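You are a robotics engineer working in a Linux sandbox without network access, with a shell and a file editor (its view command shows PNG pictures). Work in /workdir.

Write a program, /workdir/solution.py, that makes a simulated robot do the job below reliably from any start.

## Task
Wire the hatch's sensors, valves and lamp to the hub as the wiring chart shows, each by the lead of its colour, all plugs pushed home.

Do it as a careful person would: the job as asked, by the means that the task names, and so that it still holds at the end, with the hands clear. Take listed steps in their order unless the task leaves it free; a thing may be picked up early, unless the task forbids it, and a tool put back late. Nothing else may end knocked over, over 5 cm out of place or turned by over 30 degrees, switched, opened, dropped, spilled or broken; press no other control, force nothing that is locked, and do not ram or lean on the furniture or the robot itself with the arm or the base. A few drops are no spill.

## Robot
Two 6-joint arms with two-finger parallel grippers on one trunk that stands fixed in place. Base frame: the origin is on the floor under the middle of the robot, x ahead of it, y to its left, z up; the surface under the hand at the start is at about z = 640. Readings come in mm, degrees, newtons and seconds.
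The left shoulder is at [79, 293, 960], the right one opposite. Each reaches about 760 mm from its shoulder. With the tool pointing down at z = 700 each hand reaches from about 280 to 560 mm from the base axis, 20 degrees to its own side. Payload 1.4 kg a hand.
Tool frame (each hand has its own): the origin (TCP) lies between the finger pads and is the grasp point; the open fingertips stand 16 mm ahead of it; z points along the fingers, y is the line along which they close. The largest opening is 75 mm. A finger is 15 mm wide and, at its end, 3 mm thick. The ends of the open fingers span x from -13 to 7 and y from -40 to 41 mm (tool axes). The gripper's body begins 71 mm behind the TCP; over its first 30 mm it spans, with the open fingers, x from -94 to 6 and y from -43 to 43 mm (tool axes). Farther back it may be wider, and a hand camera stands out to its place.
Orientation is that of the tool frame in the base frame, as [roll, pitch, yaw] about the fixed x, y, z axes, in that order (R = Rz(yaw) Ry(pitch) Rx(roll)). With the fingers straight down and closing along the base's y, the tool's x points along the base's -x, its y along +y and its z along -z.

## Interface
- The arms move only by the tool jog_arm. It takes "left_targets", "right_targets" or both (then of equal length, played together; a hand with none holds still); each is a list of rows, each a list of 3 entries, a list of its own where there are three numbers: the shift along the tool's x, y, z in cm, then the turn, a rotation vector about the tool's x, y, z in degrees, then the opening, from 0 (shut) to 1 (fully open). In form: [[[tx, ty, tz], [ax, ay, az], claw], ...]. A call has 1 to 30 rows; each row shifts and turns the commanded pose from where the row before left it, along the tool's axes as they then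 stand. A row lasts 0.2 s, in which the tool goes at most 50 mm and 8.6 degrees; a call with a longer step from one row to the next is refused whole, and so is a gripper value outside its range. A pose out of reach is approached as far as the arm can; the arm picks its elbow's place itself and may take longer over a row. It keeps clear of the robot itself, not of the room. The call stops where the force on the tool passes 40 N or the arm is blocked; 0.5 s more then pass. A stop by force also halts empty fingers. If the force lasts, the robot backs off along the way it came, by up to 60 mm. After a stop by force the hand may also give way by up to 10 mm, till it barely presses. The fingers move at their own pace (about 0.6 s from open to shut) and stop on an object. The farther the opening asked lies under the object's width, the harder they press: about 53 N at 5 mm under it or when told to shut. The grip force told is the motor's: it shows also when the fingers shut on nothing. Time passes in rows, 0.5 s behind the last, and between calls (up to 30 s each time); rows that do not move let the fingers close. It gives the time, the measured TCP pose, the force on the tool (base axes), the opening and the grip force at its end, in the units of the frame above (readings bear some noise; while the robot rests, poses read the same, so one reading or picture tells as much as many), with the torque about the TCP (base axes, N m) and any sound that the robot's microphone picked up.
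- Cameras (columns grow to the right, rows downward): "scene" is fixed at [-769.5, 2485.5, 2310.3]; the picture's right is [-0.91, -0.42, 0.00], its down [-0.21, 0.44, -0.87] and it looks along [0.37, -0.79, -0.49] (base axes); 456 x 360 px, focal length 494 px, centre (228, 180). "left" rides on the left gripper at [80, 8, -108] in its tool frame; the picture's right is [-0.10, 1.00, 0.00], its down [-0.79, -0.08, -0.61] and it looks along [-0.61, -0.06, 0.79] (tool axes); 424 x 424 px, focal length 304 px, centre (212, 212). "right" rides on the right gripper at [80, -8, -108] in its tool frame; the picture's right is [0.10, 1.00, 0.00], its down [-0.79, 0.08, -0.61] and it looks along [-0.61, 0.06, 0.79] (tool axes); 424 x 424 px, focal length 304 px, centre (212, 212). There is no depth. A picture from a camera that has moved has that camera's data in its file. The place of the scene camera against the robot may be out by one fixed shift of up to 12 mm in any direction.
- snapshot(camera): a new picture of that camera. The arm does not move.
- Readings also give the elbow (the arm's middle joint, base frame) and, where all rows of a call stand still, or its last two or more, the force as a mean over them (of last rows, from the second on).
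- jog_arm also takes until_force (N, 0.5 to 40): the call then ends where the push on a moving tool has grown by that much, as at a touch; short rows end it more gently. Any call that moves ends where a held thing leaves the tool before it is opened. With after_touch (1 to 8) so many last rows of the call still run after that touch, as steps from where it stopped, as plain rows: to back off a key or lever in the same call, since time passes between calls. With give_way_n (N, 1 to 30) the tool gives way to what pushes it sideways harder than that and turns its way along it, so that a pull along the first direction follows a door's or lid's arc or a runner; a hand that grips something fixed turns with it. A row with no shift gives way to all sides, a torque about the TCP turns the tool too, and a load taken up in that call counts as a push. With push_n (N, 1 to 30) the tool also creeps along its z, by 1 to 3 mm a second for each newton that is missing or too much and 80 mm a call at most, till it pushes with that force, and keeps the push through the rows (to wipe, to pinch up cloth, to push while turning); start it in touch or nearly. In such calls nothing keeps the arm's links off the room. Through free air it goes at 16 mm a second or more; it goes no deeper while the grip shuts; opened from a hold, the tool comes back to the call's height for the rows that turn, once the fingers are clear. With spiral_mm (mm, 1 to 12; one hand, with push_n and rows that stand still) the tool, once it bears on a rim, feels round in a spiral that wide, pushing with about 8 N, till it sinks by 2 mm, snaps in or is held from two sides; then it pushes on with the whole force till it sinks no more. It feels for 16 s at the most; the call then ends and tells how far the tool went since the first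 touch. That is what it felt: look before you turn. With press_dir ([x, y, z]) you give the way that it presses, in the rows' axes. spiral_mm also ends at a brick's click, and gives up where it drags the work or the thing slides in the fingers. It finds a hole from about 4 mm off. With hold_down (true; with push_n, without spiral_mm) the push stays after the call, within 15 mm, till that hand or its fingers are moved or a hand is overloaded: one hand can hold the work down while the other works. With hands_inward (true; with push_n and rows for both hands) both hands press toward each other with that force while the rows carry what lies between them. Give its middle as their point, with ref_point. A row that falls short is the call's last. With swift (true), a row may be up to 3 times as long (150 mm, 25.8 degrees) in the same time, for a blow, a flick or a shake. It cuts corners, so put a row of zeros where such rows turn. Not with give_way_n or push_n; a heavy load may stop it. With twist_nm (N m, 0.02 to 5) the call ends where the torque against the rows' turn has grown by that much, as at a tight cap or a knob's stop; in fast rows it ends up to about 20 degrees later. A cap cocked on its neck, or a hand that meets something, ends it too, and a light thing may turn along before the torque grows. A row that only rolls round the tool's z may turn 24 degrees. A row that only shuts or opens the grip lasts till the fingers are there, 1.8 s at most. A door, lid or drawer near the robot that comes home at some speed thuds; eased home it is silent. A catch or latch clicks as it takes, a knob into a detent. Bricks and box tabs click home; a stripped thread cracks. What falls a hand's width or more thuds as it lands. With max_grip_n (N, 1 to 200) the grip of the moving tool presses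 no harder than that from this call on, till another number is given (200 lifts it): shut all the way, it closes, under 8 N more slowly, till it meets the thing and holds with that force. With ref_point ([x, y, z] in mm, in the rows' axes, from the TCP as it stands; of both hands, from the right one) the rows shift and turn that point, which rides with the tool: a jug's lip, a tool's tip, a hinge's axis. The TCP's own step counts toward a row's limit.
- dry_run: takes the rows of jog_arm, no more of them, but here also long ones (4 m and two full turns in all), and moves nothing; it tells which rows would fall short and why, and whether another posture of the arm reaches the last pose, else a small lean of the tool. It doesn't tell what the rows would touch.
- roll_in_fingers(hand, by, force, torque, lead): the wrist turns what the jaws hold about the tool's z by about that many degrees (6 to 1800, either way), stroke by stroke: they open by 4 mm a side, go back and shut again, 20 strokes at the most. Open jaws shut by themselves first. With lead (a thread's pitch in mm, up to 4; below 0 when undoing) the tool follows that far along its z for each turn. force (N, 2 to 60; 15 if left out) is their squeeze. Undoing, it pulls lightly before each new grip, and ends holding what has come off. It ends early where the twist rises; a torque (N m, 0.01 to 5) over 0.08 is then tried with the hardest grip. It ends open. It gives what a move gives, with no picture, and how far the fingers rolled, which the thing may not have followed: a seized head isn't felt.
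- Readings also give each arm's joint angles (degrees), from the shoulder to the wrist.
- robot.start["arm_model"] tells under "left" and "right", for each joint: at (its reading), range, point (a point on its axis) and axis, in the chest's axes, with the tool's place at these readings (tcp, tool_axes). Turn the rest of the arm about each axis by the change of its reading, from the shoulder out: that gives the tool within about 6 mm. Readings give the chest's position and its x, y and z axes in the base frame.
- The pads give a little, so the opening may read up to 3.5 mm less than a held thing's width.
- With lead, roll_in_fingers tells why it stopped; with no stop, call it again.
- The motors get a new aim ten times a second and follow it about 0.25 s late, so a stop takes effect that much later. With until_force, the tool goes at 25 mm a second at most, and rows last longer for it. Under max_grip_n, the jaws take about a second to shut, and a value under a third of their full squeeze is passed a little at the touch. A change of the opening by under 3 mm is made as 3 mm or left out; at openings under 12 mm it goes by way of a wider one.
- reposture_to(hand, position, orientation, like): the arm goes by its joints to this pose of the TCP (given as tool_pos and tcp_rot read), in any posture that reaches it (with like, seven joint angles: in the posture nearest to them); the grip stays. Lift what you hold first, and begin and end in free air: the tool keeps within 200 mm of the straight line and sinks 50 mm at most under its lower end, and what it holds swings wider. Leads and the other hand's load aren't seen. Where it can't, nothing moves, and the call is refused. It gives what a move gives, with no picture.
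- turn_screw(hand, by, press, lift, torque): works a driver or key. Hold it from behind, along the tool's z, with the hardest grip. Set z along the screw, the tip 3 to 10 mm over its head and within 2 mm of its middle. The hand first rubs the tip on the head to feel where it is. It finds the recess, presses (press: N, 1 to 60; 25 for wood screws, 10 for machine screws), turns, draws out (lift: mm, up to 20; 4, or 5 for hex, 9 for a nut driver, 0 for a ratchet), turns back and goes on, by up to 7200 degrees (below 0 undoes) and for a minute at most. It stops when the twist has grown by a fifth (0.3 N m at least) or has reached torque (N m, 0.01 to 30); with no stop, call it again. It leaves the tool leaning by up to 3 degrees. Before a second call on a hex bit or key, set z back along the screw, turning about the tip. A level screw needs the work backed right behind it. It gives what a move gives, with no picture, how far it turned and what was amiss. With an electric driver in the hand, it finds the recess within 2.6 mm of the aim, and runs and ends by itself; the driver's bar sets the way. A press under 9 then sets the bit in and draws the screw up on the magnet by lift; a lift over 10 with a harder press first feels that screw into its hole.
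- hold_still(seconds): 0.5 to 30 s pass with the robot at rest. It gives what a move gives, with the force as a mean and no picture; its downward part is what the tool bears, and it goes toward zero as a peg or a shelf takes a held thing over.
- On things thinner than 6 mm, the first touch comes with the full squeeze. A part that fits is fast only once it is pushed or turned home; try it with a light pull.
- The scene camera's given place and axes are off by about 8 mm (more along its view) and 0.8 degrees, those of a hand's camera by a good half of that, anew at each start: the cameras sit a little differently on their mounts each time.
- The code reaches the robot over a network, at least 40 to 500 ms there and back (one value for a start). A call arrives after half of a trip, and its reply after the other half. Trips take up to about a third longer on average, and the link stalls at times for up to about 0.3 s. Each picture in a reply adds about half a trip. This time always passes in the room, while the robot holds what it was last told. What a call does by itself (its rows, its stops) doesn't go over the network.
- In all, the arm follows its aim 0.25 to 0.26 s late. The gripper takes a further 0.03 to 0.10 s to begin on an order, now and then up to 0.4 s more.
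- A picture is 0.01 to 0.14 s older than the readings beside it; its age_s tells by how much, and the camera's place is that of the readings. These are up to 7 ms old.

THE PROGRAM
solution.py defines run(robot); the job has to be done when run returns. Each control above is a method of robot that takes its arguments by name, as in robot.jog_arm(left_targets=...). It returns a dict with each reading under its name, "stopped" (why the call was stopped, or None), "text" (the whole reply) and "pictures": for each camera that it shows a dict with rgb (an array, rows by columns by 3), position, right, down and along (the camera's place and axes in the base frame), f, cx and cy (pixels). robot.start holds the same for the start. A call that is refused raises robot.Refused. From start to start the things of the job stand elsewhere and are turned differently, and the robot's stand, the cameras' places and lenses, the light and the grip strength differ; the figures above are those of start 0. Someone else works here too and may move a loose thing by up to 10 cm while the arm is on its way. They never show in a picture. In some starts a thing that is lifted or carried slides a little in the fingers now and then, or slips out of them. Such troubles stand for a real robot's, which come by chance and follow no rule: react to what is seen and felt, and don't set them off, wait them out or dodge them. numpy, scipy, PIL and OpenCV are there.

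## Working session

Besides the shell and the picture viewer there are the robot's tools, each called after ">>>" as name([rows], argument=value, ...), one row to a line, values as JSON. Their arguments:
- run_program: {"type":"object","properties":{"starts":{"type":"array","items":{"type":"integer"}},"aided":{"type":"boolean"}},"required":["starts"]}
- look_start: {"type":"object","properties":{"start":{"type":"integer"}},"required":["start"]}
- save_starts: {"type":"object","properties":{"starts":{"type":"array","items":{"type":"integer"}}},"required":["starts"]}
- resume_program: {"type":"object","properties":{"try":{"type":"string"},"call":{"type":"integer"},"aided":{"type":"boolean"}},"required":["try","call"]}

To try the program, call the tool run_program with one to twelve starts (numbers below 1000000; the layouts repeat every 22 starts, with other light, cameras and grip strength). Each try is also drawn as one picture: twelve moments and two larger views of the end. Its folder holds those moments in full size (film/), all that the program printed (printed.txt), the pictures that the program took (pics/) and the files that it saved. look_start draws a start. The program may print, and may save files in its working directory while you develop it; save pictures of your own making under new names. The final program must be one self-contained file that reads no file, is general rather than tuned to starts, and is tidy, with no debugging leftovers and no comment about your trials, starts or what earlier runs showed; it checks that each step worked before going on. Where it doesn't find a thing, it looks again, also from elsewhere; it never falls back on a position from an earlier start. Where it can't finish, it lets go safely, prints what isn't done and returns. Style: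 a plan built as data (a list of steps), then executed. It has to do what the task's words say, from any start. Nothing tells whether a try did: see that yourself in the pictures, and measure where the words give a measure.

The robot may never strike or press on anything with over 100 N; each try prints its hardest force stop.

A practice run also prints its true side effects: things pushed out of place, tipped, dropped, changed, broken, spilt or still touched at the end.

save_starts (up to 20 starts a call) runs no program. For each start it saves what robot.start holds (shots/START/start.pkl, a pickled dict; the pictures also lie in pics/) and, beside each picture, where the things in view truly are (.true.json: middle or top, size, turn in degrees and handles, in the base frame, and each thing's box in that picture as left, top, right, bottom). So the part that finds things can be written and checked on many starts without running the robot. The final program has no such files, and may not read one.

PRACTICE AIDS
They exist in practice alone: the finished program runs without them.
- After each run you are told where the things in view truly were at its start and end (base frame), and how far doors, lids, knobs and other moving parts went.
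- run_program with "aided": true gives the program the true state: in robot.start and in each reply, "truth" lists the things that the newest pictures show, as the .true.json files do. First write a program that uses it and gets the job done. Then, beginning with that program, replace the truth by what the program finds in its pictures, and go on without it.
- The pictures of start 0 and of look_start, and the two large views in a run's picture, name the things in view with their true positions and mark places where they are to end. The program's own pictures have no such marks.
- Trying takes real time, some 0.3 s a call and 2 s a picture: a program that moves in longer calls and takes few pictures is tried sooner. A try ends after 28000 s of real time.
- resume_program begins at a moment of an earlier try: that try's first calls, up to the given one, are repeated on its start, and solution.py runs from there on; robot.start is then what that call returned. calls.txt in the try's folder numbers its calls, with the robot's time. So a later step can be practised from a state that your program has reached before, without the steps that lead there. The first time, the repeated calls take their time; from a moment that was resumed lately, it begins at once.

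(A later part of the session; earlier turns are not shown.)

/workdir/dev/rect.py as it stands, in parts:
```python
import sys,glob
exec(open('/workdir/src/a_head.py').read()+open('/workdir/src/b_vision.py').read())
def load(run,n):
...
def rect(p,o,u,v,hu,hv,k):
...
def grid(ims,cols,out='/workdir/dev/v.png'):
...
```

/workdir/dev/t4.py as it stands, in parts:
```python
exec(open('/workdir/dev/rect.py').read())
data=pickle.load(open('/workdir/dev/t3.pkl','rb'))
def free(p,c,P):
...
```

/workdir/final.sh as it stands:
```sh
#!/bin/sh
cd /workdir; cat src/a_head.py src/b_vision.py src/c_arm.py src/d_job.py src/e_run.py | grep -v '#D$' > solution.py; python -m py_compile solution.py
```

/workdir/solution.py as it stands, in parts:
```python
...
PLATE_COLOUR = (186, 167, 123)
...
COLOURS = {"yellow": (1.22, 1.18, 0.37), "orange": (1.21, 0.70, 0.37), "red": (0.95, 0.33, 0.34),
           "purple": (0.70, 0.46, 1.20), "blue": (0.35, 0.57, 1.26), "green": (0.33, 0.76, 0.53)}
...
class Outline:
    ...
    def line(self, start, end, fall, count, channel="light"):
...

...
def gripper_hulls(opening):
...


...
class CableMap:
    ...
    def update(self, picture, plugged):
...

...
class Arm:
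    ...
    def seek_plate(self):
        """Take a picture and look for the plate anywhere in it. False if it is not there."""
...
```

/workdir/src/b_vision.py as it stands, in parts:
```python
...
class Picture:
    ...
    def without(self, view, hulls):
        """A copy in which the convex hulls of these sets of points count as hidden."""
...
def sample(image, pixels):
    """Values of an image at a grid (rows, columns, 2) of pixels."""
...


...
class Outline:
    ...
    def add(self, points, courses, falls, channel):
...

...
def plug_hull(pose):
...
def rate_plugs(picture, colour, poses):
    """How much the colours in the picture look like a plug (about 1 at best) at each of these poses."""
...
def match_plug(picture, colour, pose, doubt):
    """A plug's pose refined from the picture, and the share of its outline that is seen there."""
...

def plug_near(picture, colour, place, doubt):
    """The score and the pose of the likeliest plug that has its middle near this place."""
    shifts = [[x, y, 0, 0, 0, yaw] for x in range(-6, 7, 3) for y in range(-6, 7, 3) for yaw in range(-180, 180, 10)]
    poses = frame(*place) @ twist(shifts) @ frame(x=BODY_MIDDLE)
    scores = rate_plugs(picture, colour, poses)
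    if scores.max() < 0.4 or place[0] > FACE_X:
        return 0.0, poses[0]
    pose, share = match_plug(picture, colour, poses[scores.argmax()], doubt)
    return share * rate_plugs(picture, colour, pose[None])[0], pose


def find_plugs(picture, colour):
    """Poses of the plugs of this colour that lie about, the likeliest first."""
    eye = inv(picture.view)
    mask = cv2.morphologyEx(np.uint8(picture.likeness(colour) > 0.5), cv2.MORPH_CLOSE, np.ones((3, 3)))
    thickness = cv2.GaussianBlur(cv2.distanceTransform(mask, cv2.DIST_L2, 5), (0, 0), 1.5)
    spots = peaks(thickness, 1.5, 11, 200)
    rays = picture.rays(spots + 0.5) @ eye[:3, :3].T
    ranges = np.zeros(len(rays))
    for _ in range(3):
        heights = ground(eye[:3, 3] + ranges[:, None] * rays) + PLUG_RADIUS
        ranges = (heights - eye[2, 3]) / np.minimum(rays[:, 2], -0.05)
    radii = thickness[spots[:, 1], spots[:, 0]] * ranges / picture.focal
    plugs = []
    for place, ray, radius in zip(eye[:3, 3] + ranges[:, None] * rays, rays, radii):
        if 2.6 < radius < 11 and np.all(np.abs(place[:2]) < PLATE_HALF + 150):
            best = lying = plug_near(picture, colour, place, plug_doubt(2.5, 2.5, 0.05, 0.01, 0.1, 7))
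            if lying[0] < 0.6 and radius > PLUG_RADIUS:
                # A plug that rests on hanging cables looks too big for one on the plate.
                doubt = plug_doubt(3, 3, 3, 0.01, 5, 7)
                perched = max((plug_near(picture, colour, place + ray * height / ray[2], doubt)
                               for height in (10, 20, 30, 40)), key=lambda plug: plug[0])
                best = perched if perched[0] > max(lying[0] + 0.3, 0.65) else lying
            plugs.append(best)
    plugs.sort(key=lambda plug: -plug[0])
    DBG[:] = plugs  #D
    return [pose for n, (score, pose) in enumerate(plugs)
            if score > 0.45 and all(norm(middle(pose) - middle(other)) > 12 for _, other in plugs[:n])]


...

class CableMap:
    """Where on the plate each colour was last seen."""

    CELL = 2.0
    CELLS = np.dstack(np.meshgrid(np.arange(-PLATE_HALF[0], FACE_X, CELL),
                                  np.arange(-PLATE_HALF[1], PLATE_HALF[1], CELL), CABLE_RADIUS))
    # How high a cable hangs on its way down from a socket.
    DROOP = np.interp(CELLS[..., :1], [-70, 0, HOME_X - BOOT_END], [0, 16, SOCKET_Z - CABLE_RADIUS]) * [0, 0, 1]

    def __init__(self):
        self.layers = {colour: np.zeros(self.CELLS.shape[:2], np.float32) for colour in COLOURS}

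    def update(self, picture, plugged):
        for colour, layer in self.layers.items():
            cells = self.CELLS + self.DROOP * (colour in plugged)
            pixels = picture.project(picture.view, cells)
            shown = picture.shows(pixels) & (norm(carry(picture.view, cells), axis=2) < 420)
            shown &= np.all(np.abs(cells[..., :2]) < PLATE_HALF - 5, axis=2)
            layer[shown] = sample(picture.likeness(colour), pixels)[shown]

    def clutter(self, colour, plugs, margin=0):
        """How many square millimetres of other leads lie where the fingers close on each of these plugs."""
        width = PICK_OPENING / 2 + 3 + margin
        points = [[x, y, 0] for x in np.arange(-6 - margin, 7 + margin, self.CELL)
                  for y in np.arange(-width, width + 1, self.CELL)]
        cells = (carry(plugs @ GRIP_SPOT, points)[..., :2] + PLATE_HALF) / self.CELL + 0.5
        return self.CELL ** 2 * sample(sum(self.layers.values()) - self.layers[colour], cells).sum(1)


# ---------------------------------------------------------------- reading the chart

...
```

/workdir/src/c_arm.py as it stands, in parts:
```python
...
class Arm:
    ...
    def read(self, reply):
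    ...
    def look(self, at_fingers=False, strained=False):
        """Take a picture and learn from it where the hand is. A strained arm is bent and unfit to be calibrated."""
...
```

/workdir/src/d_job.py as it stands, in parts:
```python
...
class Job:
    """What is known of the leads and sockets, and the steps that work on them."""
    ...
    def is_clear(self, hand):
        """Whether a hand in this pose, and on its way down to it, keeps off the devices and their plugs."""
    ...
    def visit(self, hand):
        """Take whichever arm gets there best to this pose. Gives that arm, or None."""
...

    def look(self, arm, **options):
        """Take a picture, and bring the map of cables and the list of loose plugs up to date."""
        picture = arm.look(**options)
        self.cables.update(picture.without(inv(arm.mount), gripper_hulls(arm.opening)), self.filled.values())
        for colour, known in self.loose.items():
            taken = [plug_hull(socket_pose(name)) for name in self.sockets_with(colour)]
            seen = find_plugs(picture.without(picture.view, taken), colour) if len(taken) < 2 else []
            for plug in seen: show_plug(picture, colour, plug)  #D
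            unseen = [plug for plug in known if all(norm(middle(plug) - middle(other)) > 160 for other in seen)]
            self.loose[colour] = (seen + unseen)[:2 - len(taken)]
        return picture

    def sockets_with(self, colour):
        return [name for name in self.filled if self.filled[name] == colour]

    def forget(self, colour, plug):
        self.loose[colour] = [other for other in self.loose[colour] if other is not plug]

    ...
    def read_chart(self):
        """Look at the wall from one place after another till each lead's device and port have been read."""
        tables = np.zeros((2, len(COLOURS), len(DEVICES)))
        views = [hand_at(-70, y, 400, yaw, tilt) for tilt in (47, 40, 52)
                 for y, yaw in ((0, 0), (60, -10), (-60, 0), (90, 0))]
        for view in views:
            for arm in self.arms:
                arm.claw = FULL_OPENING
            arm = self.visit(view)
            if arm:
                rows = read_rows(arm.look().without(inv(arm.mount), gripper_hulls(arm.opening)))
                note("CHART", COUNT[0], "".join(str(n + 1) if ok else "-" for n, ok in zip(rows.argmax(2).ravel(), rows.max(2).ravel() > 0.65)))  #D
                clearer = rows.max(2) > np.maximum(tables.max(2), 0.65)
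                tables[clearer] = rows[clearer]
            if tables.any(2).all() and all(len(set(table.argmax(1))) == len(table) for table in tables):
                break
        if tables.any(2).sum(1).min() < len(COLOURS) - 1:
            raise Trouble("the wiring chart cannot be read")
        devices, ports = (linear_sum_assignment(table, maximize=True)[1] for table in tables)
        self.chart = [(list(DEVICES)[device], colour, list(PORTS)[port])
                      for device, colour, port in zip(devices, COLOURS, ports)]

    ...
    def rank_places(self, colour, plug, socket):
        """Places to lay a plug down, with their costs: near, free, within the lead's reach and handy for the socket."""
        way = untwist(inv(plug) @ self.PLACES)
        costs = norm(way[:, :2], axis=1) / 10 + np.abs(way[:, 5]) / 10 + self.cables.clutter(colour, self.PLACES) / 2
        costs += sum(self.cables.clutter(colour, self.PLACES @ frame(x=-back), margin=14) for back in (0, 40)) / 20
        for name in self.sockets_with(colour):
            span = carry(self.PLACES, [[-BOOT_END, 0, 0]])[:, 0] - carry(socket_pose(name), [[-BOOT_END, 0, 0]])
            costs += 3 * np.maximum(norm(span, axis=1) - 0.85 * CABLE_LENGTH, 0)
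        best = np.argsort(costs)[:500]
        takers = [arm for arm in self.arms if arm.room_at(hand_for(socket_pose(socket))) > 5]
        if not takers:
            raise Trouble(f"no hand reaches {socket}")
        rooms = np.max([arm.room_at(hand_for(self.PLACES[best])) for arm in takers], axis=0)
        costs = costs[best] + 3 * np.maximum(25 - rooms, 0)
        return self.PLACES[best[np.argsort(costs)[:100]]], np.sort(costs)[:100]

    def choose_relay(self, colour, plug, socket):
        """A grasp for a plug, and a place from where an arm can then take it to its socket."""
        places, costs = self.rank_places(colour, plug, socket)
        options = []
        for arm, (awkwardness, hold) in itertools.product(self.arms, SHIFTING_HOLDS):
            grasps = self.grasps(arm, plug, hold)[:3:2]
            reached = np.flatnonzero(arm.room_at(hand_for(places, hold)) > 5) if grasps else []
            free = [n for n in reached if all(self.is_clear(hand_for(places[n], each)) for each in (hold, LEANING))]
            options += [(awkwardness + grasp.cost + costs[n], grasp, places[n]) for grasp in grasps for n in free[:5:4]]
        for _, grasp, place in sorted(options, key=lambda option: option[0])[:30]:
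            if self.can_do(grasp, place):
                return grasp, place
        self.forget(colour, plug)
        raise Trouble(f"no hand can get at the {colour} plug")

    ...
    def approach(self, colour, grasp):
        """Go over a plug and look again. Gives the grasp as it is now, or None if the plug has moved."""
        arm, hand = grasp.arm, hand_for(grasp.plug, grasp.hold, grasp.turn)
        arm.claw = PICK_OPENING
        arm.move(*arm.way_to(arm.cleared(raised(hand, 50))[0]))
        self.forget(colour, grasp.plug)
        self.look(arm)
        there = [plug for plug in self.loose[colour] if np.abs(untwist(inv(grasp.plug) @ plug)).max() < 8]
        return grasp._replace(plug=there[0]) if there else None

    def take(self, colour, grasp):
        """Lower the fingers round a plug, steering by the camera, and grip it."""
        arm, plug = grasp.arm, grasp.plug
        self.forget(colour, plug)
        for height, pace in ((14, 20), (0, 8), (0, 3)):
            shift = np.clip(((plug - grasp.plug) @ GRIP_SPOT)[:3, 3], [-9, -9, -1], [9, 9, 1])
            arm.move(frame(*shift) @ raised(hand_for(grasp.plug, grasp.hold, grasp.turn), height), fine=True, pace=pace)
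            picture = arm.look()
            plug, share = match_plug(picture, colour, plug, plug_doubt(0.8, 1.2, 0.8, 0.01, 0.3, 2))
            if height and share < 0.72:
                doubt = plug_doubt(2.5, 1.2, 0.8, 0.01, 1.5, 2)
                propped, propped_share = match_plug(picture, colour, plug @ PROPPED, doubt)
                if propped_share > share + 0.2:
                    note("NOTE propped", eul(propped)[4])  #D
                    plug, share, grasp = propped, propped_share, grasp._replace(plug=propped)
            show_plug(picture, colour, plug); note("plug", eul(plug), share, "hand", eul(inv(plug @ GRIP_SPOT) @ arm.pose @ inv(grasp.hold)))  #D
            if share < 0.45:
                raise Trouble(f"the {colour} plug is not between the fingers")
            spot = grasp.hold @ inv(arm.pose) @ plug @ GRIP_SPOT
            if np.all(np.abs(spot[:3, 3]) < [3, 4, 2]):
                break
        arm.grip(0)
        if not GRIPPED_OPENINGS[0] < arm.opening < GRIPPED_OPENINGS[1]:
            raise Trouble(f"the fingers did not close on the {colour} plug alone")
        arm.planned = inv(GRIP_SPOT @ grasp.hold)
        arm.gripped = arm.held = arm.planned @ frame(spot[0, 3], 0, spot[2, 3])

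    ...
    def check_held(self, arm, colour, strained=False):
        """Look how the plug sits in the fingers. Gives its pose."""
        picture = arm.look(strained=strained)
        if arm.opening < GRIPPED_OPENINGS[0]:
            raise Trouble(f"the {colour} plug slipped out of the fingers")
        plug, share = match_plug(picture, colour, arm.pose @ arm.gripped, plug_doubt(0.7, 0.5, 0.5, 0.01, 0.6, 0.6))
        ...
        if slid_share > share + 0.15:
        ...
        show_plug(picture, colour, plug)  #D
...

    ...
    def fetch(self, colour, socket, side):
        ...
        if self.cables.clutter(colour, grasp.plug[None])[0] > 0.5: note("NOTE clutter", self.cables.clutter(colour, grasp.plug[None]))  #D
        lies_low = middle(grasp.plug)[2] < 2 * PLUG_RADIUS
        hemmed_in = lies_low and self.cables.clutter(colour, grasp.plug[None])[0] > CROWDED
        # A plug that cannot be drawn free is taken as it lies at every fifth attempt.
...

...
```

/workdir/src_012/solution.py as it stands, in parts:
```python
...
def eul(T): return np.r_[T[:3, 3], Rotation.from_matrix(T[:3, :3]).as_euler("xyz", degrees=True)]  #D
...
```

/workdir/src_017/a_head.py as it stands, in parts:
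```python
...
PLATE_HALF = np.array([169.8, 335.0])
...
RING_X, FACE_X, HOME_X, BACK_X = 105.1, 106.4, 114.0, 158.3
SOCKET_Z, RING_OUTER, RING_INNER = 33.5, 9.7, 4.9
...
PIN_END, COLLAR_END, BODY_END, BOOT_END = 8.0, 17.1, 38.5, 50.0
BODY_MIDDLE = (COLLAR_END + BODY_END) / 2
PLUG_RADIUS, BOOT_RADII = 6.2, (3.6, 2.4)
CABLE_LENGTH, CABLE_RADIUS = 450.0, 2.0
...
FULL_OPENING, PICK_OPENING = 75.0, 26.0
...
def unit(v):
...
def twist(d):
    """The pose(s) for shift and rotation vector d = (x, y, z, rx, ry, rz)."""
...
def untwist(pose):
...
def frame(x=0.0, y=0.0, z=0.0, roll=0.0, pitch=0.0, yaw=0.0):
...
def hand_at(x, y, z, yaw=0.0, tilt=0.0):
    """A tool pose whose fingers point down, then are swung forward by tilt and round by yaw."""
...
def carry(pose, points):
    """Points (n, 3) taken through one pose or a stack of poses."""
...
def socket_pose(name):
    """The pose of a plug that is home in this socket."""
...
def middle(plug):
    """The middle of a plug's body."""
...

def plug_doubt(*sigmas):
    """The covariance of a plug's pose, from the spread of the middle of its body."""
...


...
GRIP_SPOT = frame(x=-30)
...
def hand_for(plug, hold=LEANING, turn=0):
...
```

```bash
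cd /workdir && python3 - <<'EOF'
def sub(path, old, new):
    s = open(path).read(); assert s.count(old) == 1, (path, old, s.count(old)); open(path, "w").write(s.replace(old, new))
V, A, J = "src/b_vision.py", "src/c_arm.py", "src/d_job.py"
s = open(V).read()
a, b = s.index("def plug_near("), s.index("def find_plugs(")
s = s[:a] + '''def plug_near(picture, colour, place):
    """The score and the pose of the likeliest level plug that has its middle near this place and at its height."""
    shifts = [[x, y, 0, 0, 0, yaw] for x in range(-6, 7, 3) for y in range(-6, 7, 3) for yaw in range(-180, 180, 10)]
    poses = frame(*place) @ twist(shifts) @ frame(x=BODY_MIDDLE)
    scores = rate_plugs(picture, colour, poses)
    if scores.max() < 0.4 or place[0] > FACE_X:
        return 0.0, poses[0]
    pose, share = match_plug(picture, colour, poses[scores.argmax()], plug_doubt(2.5, 2.5, 0.05, 0.01, 0.1, 7))
    return share * rate_plugs(picture, colour, pose[None])[0], pose


def plug_towards(picture, colour, place):
    """The same for a plug that may rest on hanging cables, nearer to the camera. Its size tells how near."""
    sight = inv(picture.view)[:3, 3] - place
    levels = [plug_near(picture, colour, place + sight * height / sight[2]) for height in range(0, 41, 10)]
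    _, pose = max(levels, key=lambda plug: plug[0])
    nearer = np.r_[15 * unit(sight) @ pose[:3, :3], 0, 0, 0]
    pose, share = match_plug(picture, colour, pose, plug_doubt(1, 1, 1, 0.01, 5, 2) + np.outer(nearer, nearer))
    score = share * rate_plugs(picture, colour, pose[None])[0]
    if score < max(levels[0][0], 0.65) or (middle(pose) - place)[2] < 5.5 * max(norm(sight) / 180, 1) ** 2:
        return levels[0]
    # It does less harm to grip too deep than too high.
    return score, frame(*-2 * sight / sight[2]) @ pose


''' + s[b:]
a, b = s.index("    plugs = []\n    for place, ray, radius"), s.index("    plugs.sort(key=lambda plug: -plug[0])")
s = s[:a] + '''    plugs = []
    for place, radius in zip(eye[:3, 3] + ranges[:, None] * rays, radii):
        if 2.6 < radius < 11 and np.all(np.abs(place[:2]) < PLATE_HALF + 150):
            plugs.append((plug_towards if radius > 4.8 else plug_near)(picture, colour, place))
''' + s[b:]
open(V, "w").write(s)
EOF
cat > dev/t5.py <<'EOF'
exec(open('/workdir/dev/rect.py').read())
data=pickle.load(open('/workdir/dev/t3.pkl','rb'))
rows=[]; part=int(sys.argv[1])
for k,(r,n,c,P) in enumerate(data):
    if k%2!=part: continue
    p=load(r,n); d=p.d
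    hs=[t['centre'][2]-648 for t in d['truth'] if t['name']==c+' plug' and not 680<t['centre'][2]<684]
    if not hs: continue
    T=[plug_hull(socket_pose(s)) for s,v in d['filled'].items() if v==c]
    F=[F for F in find_plugs(p.without(p.view,T),c) if norm(middle(F)-middle(P))<50]
    h=max(hs); e=middle(F[0])[2] if F else np.nan
    rows.append(e-h)
    if h>8 or not abs(e-h)<2.5: print(r[2:].replace('start',''),n,c,'%.0f %.1f'%(h,e),end=' | ')
print(len(rows))
EOF
time (python3 dev/t5.py 0 > /tmp/a & python3 dev/t5.py 1 > /tmp/b; wait); cat /tmp/a /tmp/b
```

```text
4_38 125 green 10 12.3 | 4_38 127 green 10 6.2 | 4_57 98 red 10 6.2 | 4_57 100 red 10 6.2 | 4_57 102 red 10 6.2 | 4_57 129 green 6 10.1 | 4_57 131 green 9 6.2 | 5_48 66 purple 9 6.2 | 5_57 96 blue 23 22.0 | 5_57 99 blue 23 21.0 | 5_57 102 blue 23 22.2 | 5_57 105 blue 23 21.3 | 5_57 107 blue 23 24.6 | 5_57 109 blue 23 23.6 | 5_57 113 blue 23 21.0 | 6_44 96 blue 14 14.9 | 6_44 103 blue 14 16.2 | 6_44 105 blue 14 15.8 | 6_44 108 blue 14 15.9 | 6_44 110 blue 14 16.6 | 6_44 112 blue 14 15.7 | 6_44 114 blue 14 13.0 | 6_44 117 blue 14 15.8 | 6_46 53 purple 9 6.2 | 6_48 78 purple 9 6.2 | 6_48 80 purple 9 6.2 | 6_57 94 blue 24 23.9 | 6_57 96 blue 24 18.6 | 453
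4_38 126 green 10 6.2 | 4_57 99 red 10 6.2 | 4_57 101 red 10 6.2 | 4_57 130 green 9 12.6 | 5_48 65 purple 9 6.2 | 5_57 97 blue 23 22.8 | 5_57 100 blue 23 21.3 | 5_57 104 blue 23 22.7 | 5_57 107 blue 23 24.6 | 5_57 108 blue 23 23.1 | 5_57 111 blue 23 22.7 | 5_57 115 blue 23 22.5 | 6_44 102 blue 14 16.2 | 6_44 104 blue 14 16.4 | 6_44 106 blue 14 14.9 | 6_44 109 blue 14 16.2 | 6_44 111 blue 14 16.2 | 6_44 113 blue 14 15.5 | 6_44 116 blue 14 15.1 | 6_46 54 purple 9 6.2 | 6_48 77 purple 9 6.2 | 6_48 79 purple 9 6.2 | 6_48 81 purple 9 6.2 | 6_57 93 blue 24 22.3 | 6_57 95 blue 24 22.8 | 448
real	2m0.168s
user	3m51.150s
sys	0m6.361s
```

```bash
cd /workdir && python3 - <<'EOF'
def sub(path, old, new):
    s = open(path).read(); assert s.count(old) == 1, (path, old, s.count(old)); open(path, "w").write(s.replace(old, new))
H, V, A, J = "src/a_head.py", "src/b_vision.py", "src/c_arm.py", "src/d_job.py"
s = open(V).read()
a, b = s.index("    def clutter(self"), s.index("# ---------------------------------------------------------------- reading the chart")
s = s[:a] + '''    def others_at(self, colour, points):
        """How much (0 to 1) there is of other leads at each of a grid of points."""
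        others = sum(self.layers.values()) - self.layers[colour]
        return sample(others, (points[..., :2] + PLATE_HALF) / self.CELL + 0.5)

    def clutter(self, colour, plugs, margin=0):
        """How many square millimetres of other leads lie where the fingers close on each of these plugs."""
        width = PICK_OPENING / 2 + 3 + margin
        points = [[x, y, 0] for x in np.arange(-6 - margin, 7 + margin, self.CELL)
                  for y in np.arange(-width, width + 1, self.CELL)]
        return self.CELL ** 2 * self.others_at(colour, carry(plugs @ GRIP_SPOT, points)).sum(1)

    def lift(self, colour, plugs):
        """About how high other leads would hold each of these plugs up, by lying under it or under its cable."""
        points = np.array([[x, y, 0] for x in range(-150, 12, 3) for y in range(-12, 13, 3)])
        spots = carry(plugs, points)
        heights = self.others_at(colour, spots).clip(0, 1) * (droop(spots) + 2 * CABLE_RADIUS)
        return (heights * np.interp(-points[:, 0], [BOOT_END, 150], [1, 0])).max(1)


''' + s[b:]
open(V, "w").write(s)
sub(V, '''    # How high a cable hangs on its way down from a socket.
    DROOP = np.interp(CELLS[..., :1], [-70, 0, HOME_X - BOOT_END], [0, 16, SOCKET_Z - CABLE_RADIUS]) * [0, 0, 1]
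''', '')
sub(V, '''class CableMap:''', '''def droop(points):
    """How high a cable hangs over these points on its way down from a socket."""
    return np.interp(points[..., 0], [-70, 0, HOME_X - BOOT_END], [0, 16, SOCKET_Z - CABLE_RADIUS])


class CableMap:''')
sub(V, "cells = self.CELLS + self.DROOP * (colour in plugged)", "cells = self.CELLS + droop(self.CELLS)[..., None] * [0, 0, colour in plugged]")
sub(H, '''def plug_doubt(''', '''def lies_flat(plug):
    return middle(plug)[2] < PLUG_RADIUS + CABLE_RADIUS


def plug_doubt(''')
sub(J, '''        lies_low = middle(grasp.plug)[2] < 2 * PLUG_RADIUS
        hemmed_in = lies_low and self.cables''', '''        hemmed_in = lies_flat(grasp.plug) and self.cables''')
sub(J, "if height and share < 0.72:", "if height and share < 0.72 and lies_flat(grasp.plug):")
sub(J, '''        there = [plug for plug in self.loose[colour] if np.abs(untwist(inv(grasp.plug) @ plug)).max() < 8]
''', '''        there = [plug for plug in self.loose[colour] if self.is_clear(hand_for(plug, grasp.hold, grasp.turn))
                 and np.abs(untwist(inv(grasp.plug) @ plug)).max() < min(8 + 2 * self.attempt, 16)]
''')
sub(J, '''        costs += sum(self.cables.clutter(colour, self.PLACES @ frame(x=-back), margin=14) for back in (0, 40)) / 20
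''', '''        costs += self.cables.clutter(colour, self.PLACES, margin=14) / 20 + 4 * self.cables.lift(colour, self.PLACES)
        costs += droop(self.PLACES[:, :3, 3])
''')
sub(J, "costs = costs[best] + 3 * np.maximum(25 - rooms, 0)", "costs = costs[best] + 3 * np.maximum(18 - rooms, 0)")
sub(J, '''        places, costs = self.rank_places(colour, plug, socket)
        options = []''', '''        self.look_from(hand_at(-80, np.clip(0.7 * plug[1, 3], -200, 200), 170, 0, -20))
        places, costs = self.rank_places(colour, plug, socket)
        options = []''')
sub(J, '''            arm = self.visit(view)
            if arm:
                self.look(arm)
        if not self.loose[colour]:''', '''            self.look_from(view)
        if not self.loose[colour]:''')
sub(J, '''    def sockets_with(''', '''    def look_from(self, view):
        arm = self.visit(view)
        if arm:
            self.look(arm)

    def sockets_with(''')
sub(J, '''        self.loose[colour] = [other for other in self.loose[colour] if other is not plug]''',
 '''        self.loose[colour] = [other for other in self.loose[colour] if norm(middle(other) - middle(plug)) > 25]''')
EOF
cat dev/fake.py; cat dev/fake2.py
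```

```text
import pickle,sys,os
os.makedirs('/tmp/fk',exist_ok=True); os.chdir('/tmp/fk')
exec(open('/workdir/solution.py').read())
chart = [("door sensor", "yellow", "hub port 2"), ("rack sensor", "green", "hub port 4"), ("gate sensor", "orange", "hub port 1"), ("bolt valve", "blue", "hub port 6"), ("gate valve", "purple", "hub port 3"), ("signal lamp", "red", "hub port 5")]
for s in sys.argv[1:]:
    class R:
        start=pickle.load(open(f'/workdir/shots/{s}/start.pkl','rb'))
        class Refused(Exception): pass
        def snapshot(s,camera): return {'pictures':s.start['pictures']}
        def jog_arm(s,**k): return s.start
        def dry_run(s,**k): return {'text':''}
    j=Job(R())
    for a in j.arms: assert a.seek_plate(); j.look(a)
    o=[]
    for d,c,p in chart:
        for sock,side in((d,np.sign(SOCKETS[d])),(p,-np.sign(SOCKETS[d]))):
            P=[q for q in j.loose[c] if q[1,3]*side>0]
            if not P: o.append(f'{c}?'); continue
            if j.choose_direct(P[0],sock) is None:
                t=time.time()
                try: g,pl=j.choose_relay(c,P[0],sock); o.append('%s>%s %s %s t%d %s>%s %.1fs'%(c,sock[-6:],g.arm.side[0],'L' if g.hold is LEANING else 'U' if g.hold is UPRIGHT else 'F',g.turn,eul(P[0])[[0,1,5]].round().astype(int),eul(pl)[[0,1,5]].round().astype(int),time.time()-t))
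                except Trouble as e: o.append(str(e).upper())
    print(s,*o,sep=' | ')
cv2.imwrite('/workdir/dev/v.png',cv2.resize((sum(l[...,None]*np.array(COLOURS[c])*PLATE_COLOUR for c,l in j.cables.layers.items())).transpose(1,0,2)[::-1,::-1,::-1].clip(0,255).astype(np.uint8),None,fx=2,fy=2))
import pickle,sys,os,glob
os.makedirs('/tmp/fk',exist_ok=True); os.chdir('/tmp/fk')
exec(open('/workdir/solution.py').read())
for s in sys.argv[1:]:
    class R:
        start=pickle.load(open(f'/workdir/shots/{s}/start.pkl','rb'))
        class Refused(Exception): pass
        def snapshot(s,camera): return {'pictures':s.start['pictures']}
        def jog_arm(s,**k): return s.start
        def dry_run(s,**k): R.n=len(list(k.values())[0]); return {'text':''}
    j=Job(R())
    for a in j.arms: assert a.seek_plate(); j.look(a)
    for c,sock,p in (('green','rack sensor',(-144,305,90)),('green','hub port 4',(-149,-191,-98)),('green','hub port 4',(-144,-236,-90)),('red','signal lamp',(-108,-305,-90)),('red','hub port 5',(-125,135,93))):
        P=frame(p[0],p[1],6.2,yaw=p[2]); t=time.time()
        g=j.choose_direct(P,sock); pl=None
        try:
            if g is None: g,pl=j.choose_relay(c,P,sock)
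        except Trouble as e: print(s,e); continue
        h=hand_for(P,g.hold,g.turn); q=g.arm.joints_for(h)
        w=g.arm.way_to(hand_for(socket_pose(sock) if pl is None else pl,g.hold),h)
        print(s,c,p,g.arm.side,'turn',g.turn,'hold',eul(g.hold@frame(pitch=180))[3:].round(),'clr %.0f lee %.0f'%(g.arm.clearance(q),g.arm.leeway(q)),None if pl is None else eul(pl)[[0,1,5]].round(),'rows',R.n,'%.1fs'%(time.time()-t),' '.join('%d/%d'%(x[0,3],x[2,3]) for x in w[:8]))
```

```bash
cd /workdir && ./build.sh src/d_job.py src/e_run.py && ls shots | tr '\n' ' ' && cat > dev/fake3.py <<'EOF'
import pickle,sys,os,glob,re
os.makedirs('/tmp/fk',exist_ok=True); os.chdir('/tmp/fk')
exec(open('/workdir/dev/rect.py').read()); exec(open('/workdir/solution.py').read())
ims=[]
for run in ('014_start57','014_start61','014_start36','014_start38'):
  s=int(run.split('start')[1])%22
  for c,sock in (('green','hub port 4'),('blue','hub port 6')):
    class R:
        start=pickle.load(open(f'/workdir/shots/{s}/start.pkl','rb'))
        class Refused(Exception): pass
        def snapshot(s,camera): return {'pictures':s.start['pictures']}
        def jog_arm(s,**k): return s.start
        def dry_run(s,**k): return {'text':''}
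    j=Job(R())
    for a in j.arms: assert a.seek_plate(); j.look(a)
    L=open(f'/workdir/runs/{run}/log.txt').read(); i=[m for m in re.finditer(f'(CHOSE|RELAY) {c} {sock} \\w+ \\[(.*?)\\]',L)][-1]
    last=int(re.findall(r'pic (\d+)',L[:i.start()])[-1]); P=frame(*map(float,i.group(2).split()))
    for n in range(1,last+1):
        if os.path.exists(f'/workdir/runs/{run}/ov/{n:03d}.pkl'):
            p=load(run,n)
            if p.d['held'] is None: j.cables.update(p.without(inv(p.d['mount']),gripper_hulls(p.d['opening'])),p.d['filled'].values())
    j.filled.update(p.d['filled']); j.look_from=lambda v:None
    t=time.time(); g,pl=j.choose_relay(c,P,sock); ps,cs=j.rank_places(c,P,sock)
    print(run,c,eul(P)[[0,1,5]],g.arm.side,eul(pl)[[0,1,5]],'lift',j.cables.lift(c,pl[None]),cs[:3],'%.1f'%(time.time()-t))
    im=cv2.resize((sum(l[...,None]*np.array(COLOURS[k])*PLATE_COLOUR for k,l in j.cables.layers.items())).transpose(1,0,2)[::-1,::-1,::-1].clip(0,255).astype(np.uint8),None,fx=2,fy=2)
    def px(q): return int(335-q[1]),int(FACE_X-q[0])
    for T,col,w in [(x,(120,120,120),1) for x in ps[:6]]+[(P,(0,255,255),3),(pl,(255,255,255),3)]:
        cv2.line(im,px(T[:3,3]),px(T[:3,3]-50*T[:3,0]),col,w); cv2.circle(im,px(T[:3,3]),4,col)
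    ims.append(im)
grid(ims,2)
EOF
python3 dev/fake3.py
```

```text
0 1 10 11 12 13 14 15 16 17 18 19 2 3 4 5 6 7 8 9 014_start57 green [ 12.2 -24.2  -5.8] left [-100.2  151.0  -75.0] lift [0.0] [27.7 28.2 28.6] 2.0
014_start57 blue [-75.3 272.9  86.7] left [-64.2 249.0  75.0] lift [1.0] [14.7 16.5 28.1] 2.1
014_start61 green [ 29.5 -20.2  -5.1] left [ 30.0 -20.0   0.0] lift [1.7] [30.5 30.6 30.7] 1.9
014_start61 blue [-74.9 273.9  87.0] left [-64.2 249.0  75.0] lift [1.1] [15.9 20.9 31.3] 1.9
014_start36 green [-149.0 -191.4  -98.3] right [   7.8 -149.0  -75.0] lift [0.0] [37.0 42.1 43.6] 1.6
014_start36 blue [-77.4 274.4  87.6] left [-64.2 249.0  75.0] lift [1.2] [19.4 24.5 30.3] 1.5
014_start38 green [ 43.2 -23.3  -5.1] left [-78.0 200.0   0.0] lift [0.0] [25.9 27.7 27.9] 2.0
014_start38 blue [-74.8 276.6  86.7] left [-64.2 249.0  75.0] lift [1.1] [15.2 24.5 32.0] 1.5
```

View /workdir/dev/v.png

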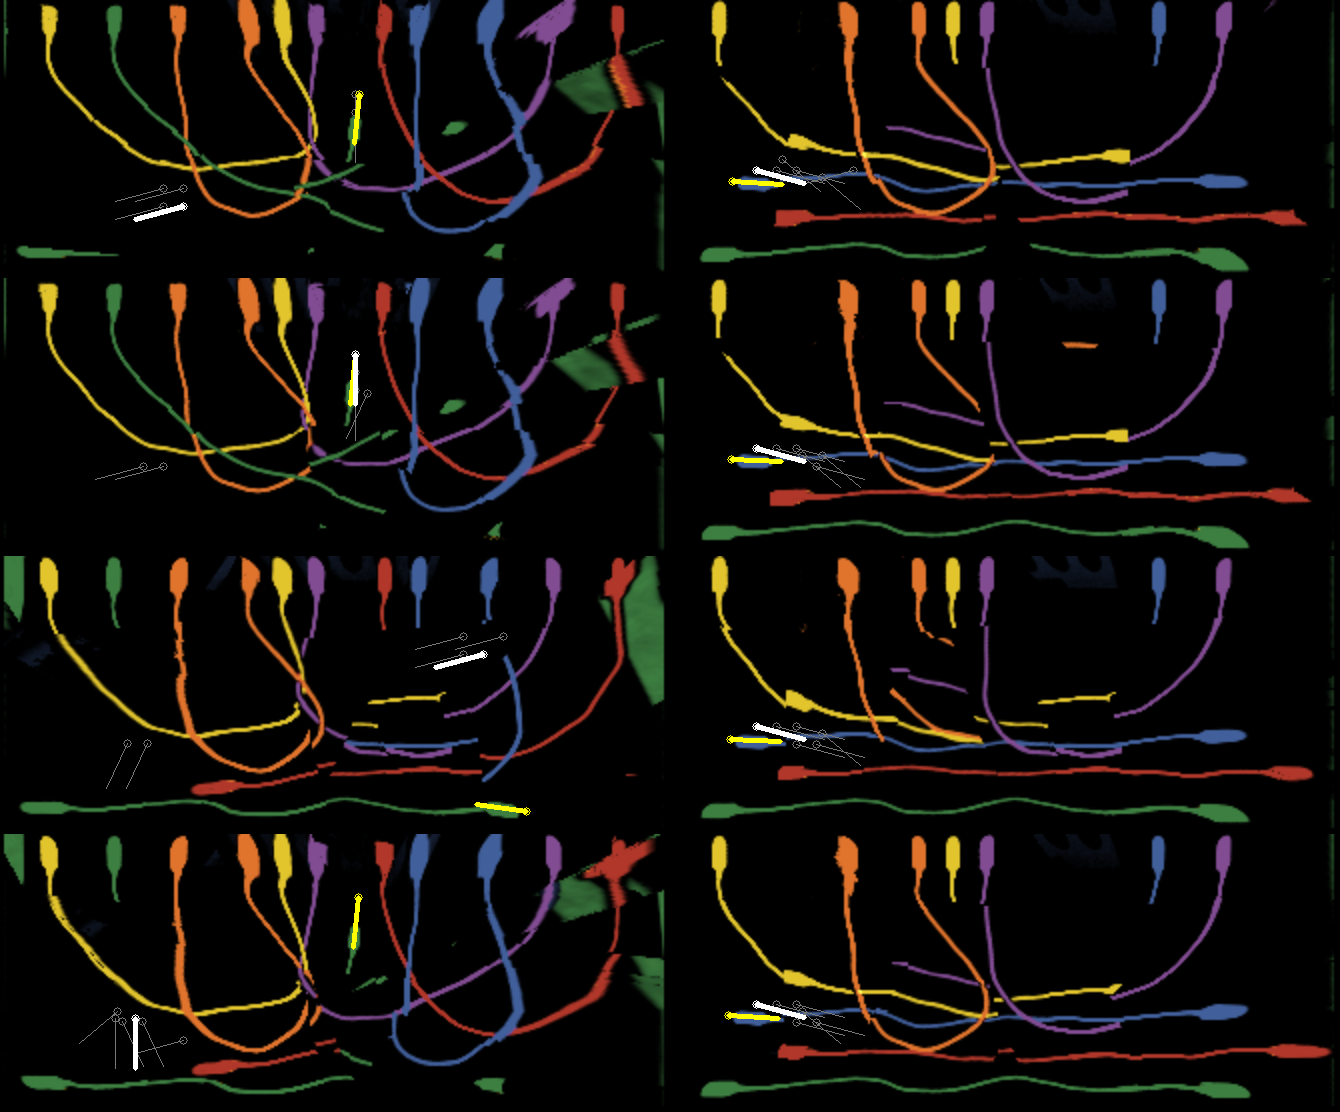

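```bash
cd /workdir && python3 - <<'EOF'
def sub(path, old, new):
    s = open(path).read(); assert s.count(old) == 1, (path, old, s.count(old)); open(path, "w").write(s.replace(old, new))
H, V, A, J = "src/a_head.py", "src/b_vision.py", "src/c_arm.py", "src/d_job.py"
sub(J, '''        self.look_from(hand_at(-80, np.clip(0.7 * plug[1, 3], -200, 200), 170, 0, -20))
''', '''        for x, z, tilt in ((0, 200, -10), (-80, 170, -27)):
            self.look_from(hand_at(x, 0.6 * plug[1, 3], z, 0, tilt))
''')
sub(J, '''        costs = norm(way[:, :2], axis=1) / 10 + np.abs(way[:, 5]) / 10 + self.cables.clutter(colour, self.PLACES) / 2
        costs += self.cables.clutter(colour, self.PLACES, margin=14) / 20 + 4 * self.cables.lift(colour, self.PLACES)
        costs += droop(self.PLACES[:, :3, 3])
''', '''        costs = norm(way[:, :2], axis=1) / 7 + np.abs(way[:, 5]) / 10
        costs += self.cables.clutter(colour, self.PLACES) / 2 + self.cables.clutter(colour, self.PLACES, margin=14) / 20
        costs += 4 * self.cables.lift(colour, self.PLACES) + droop(self.PLACES[:, :3, 3]) / 2
''')
sub(J, '''    def look(self, arm, **options):
        """Take a picture, and bring the map of cables and the list of loose plugs up to date."""
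        picture = arm.look(**options)
        self.cables.update(picture.without(inv(arm.mount), gripper_hulls(arm.opening)), self.filled.values())
''', '''    def glance(self, arm, **options):
        """Take a picture, and bring the map of cables up to date."""
        picture = arm.look(**options)
        self.cables.update(picture.without(inv(arm.mount), gripper_hulls(arm.opening)), self.filled.values())
        return picture

    def look(self, arm, **options):
        """Take a picture, and bring the map of cables and the list of loose plugs up to date."""
        picture = self.glance(arm, **options)
''')
sub(J, "        picture = arm.look(strained=strained)\n", "        picture = self.glance(arm, strained=strained)\n")
EOF
cat > src/x_relay.py <<'EOF'


_run = run
def run(robot):
    rng = np.random.default_rng(int(abs(robot.start["left_tool_pos"][2] * 10 + robot.start["right_tool_pos"][0] * 1000)))
    direct, done, want = Job.choose_direct, set(), {}
    def direct2(self, plug, socket):
        want.setdefault(socket, rng.random() < (0.6 if socket in ("hub port 4", "hub port 5", "hub port 6", "rack sensor", "signal lamp") else 0.2))
        return None if want[socket] and socket not in done and self.attempt < 6 else direct(self, plug, socket)
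    Job.choose_direct = direct2
    put = Job.put_down
    def put2(self, *a):
        done.add(self.in_work[1])
        return put(self, *a)
    Job.put_down = put2
    _run(robot)
EOF
./build.sh src/d_job.py src/e_run.py src/x_relay.py
```

```text
(no output)
```

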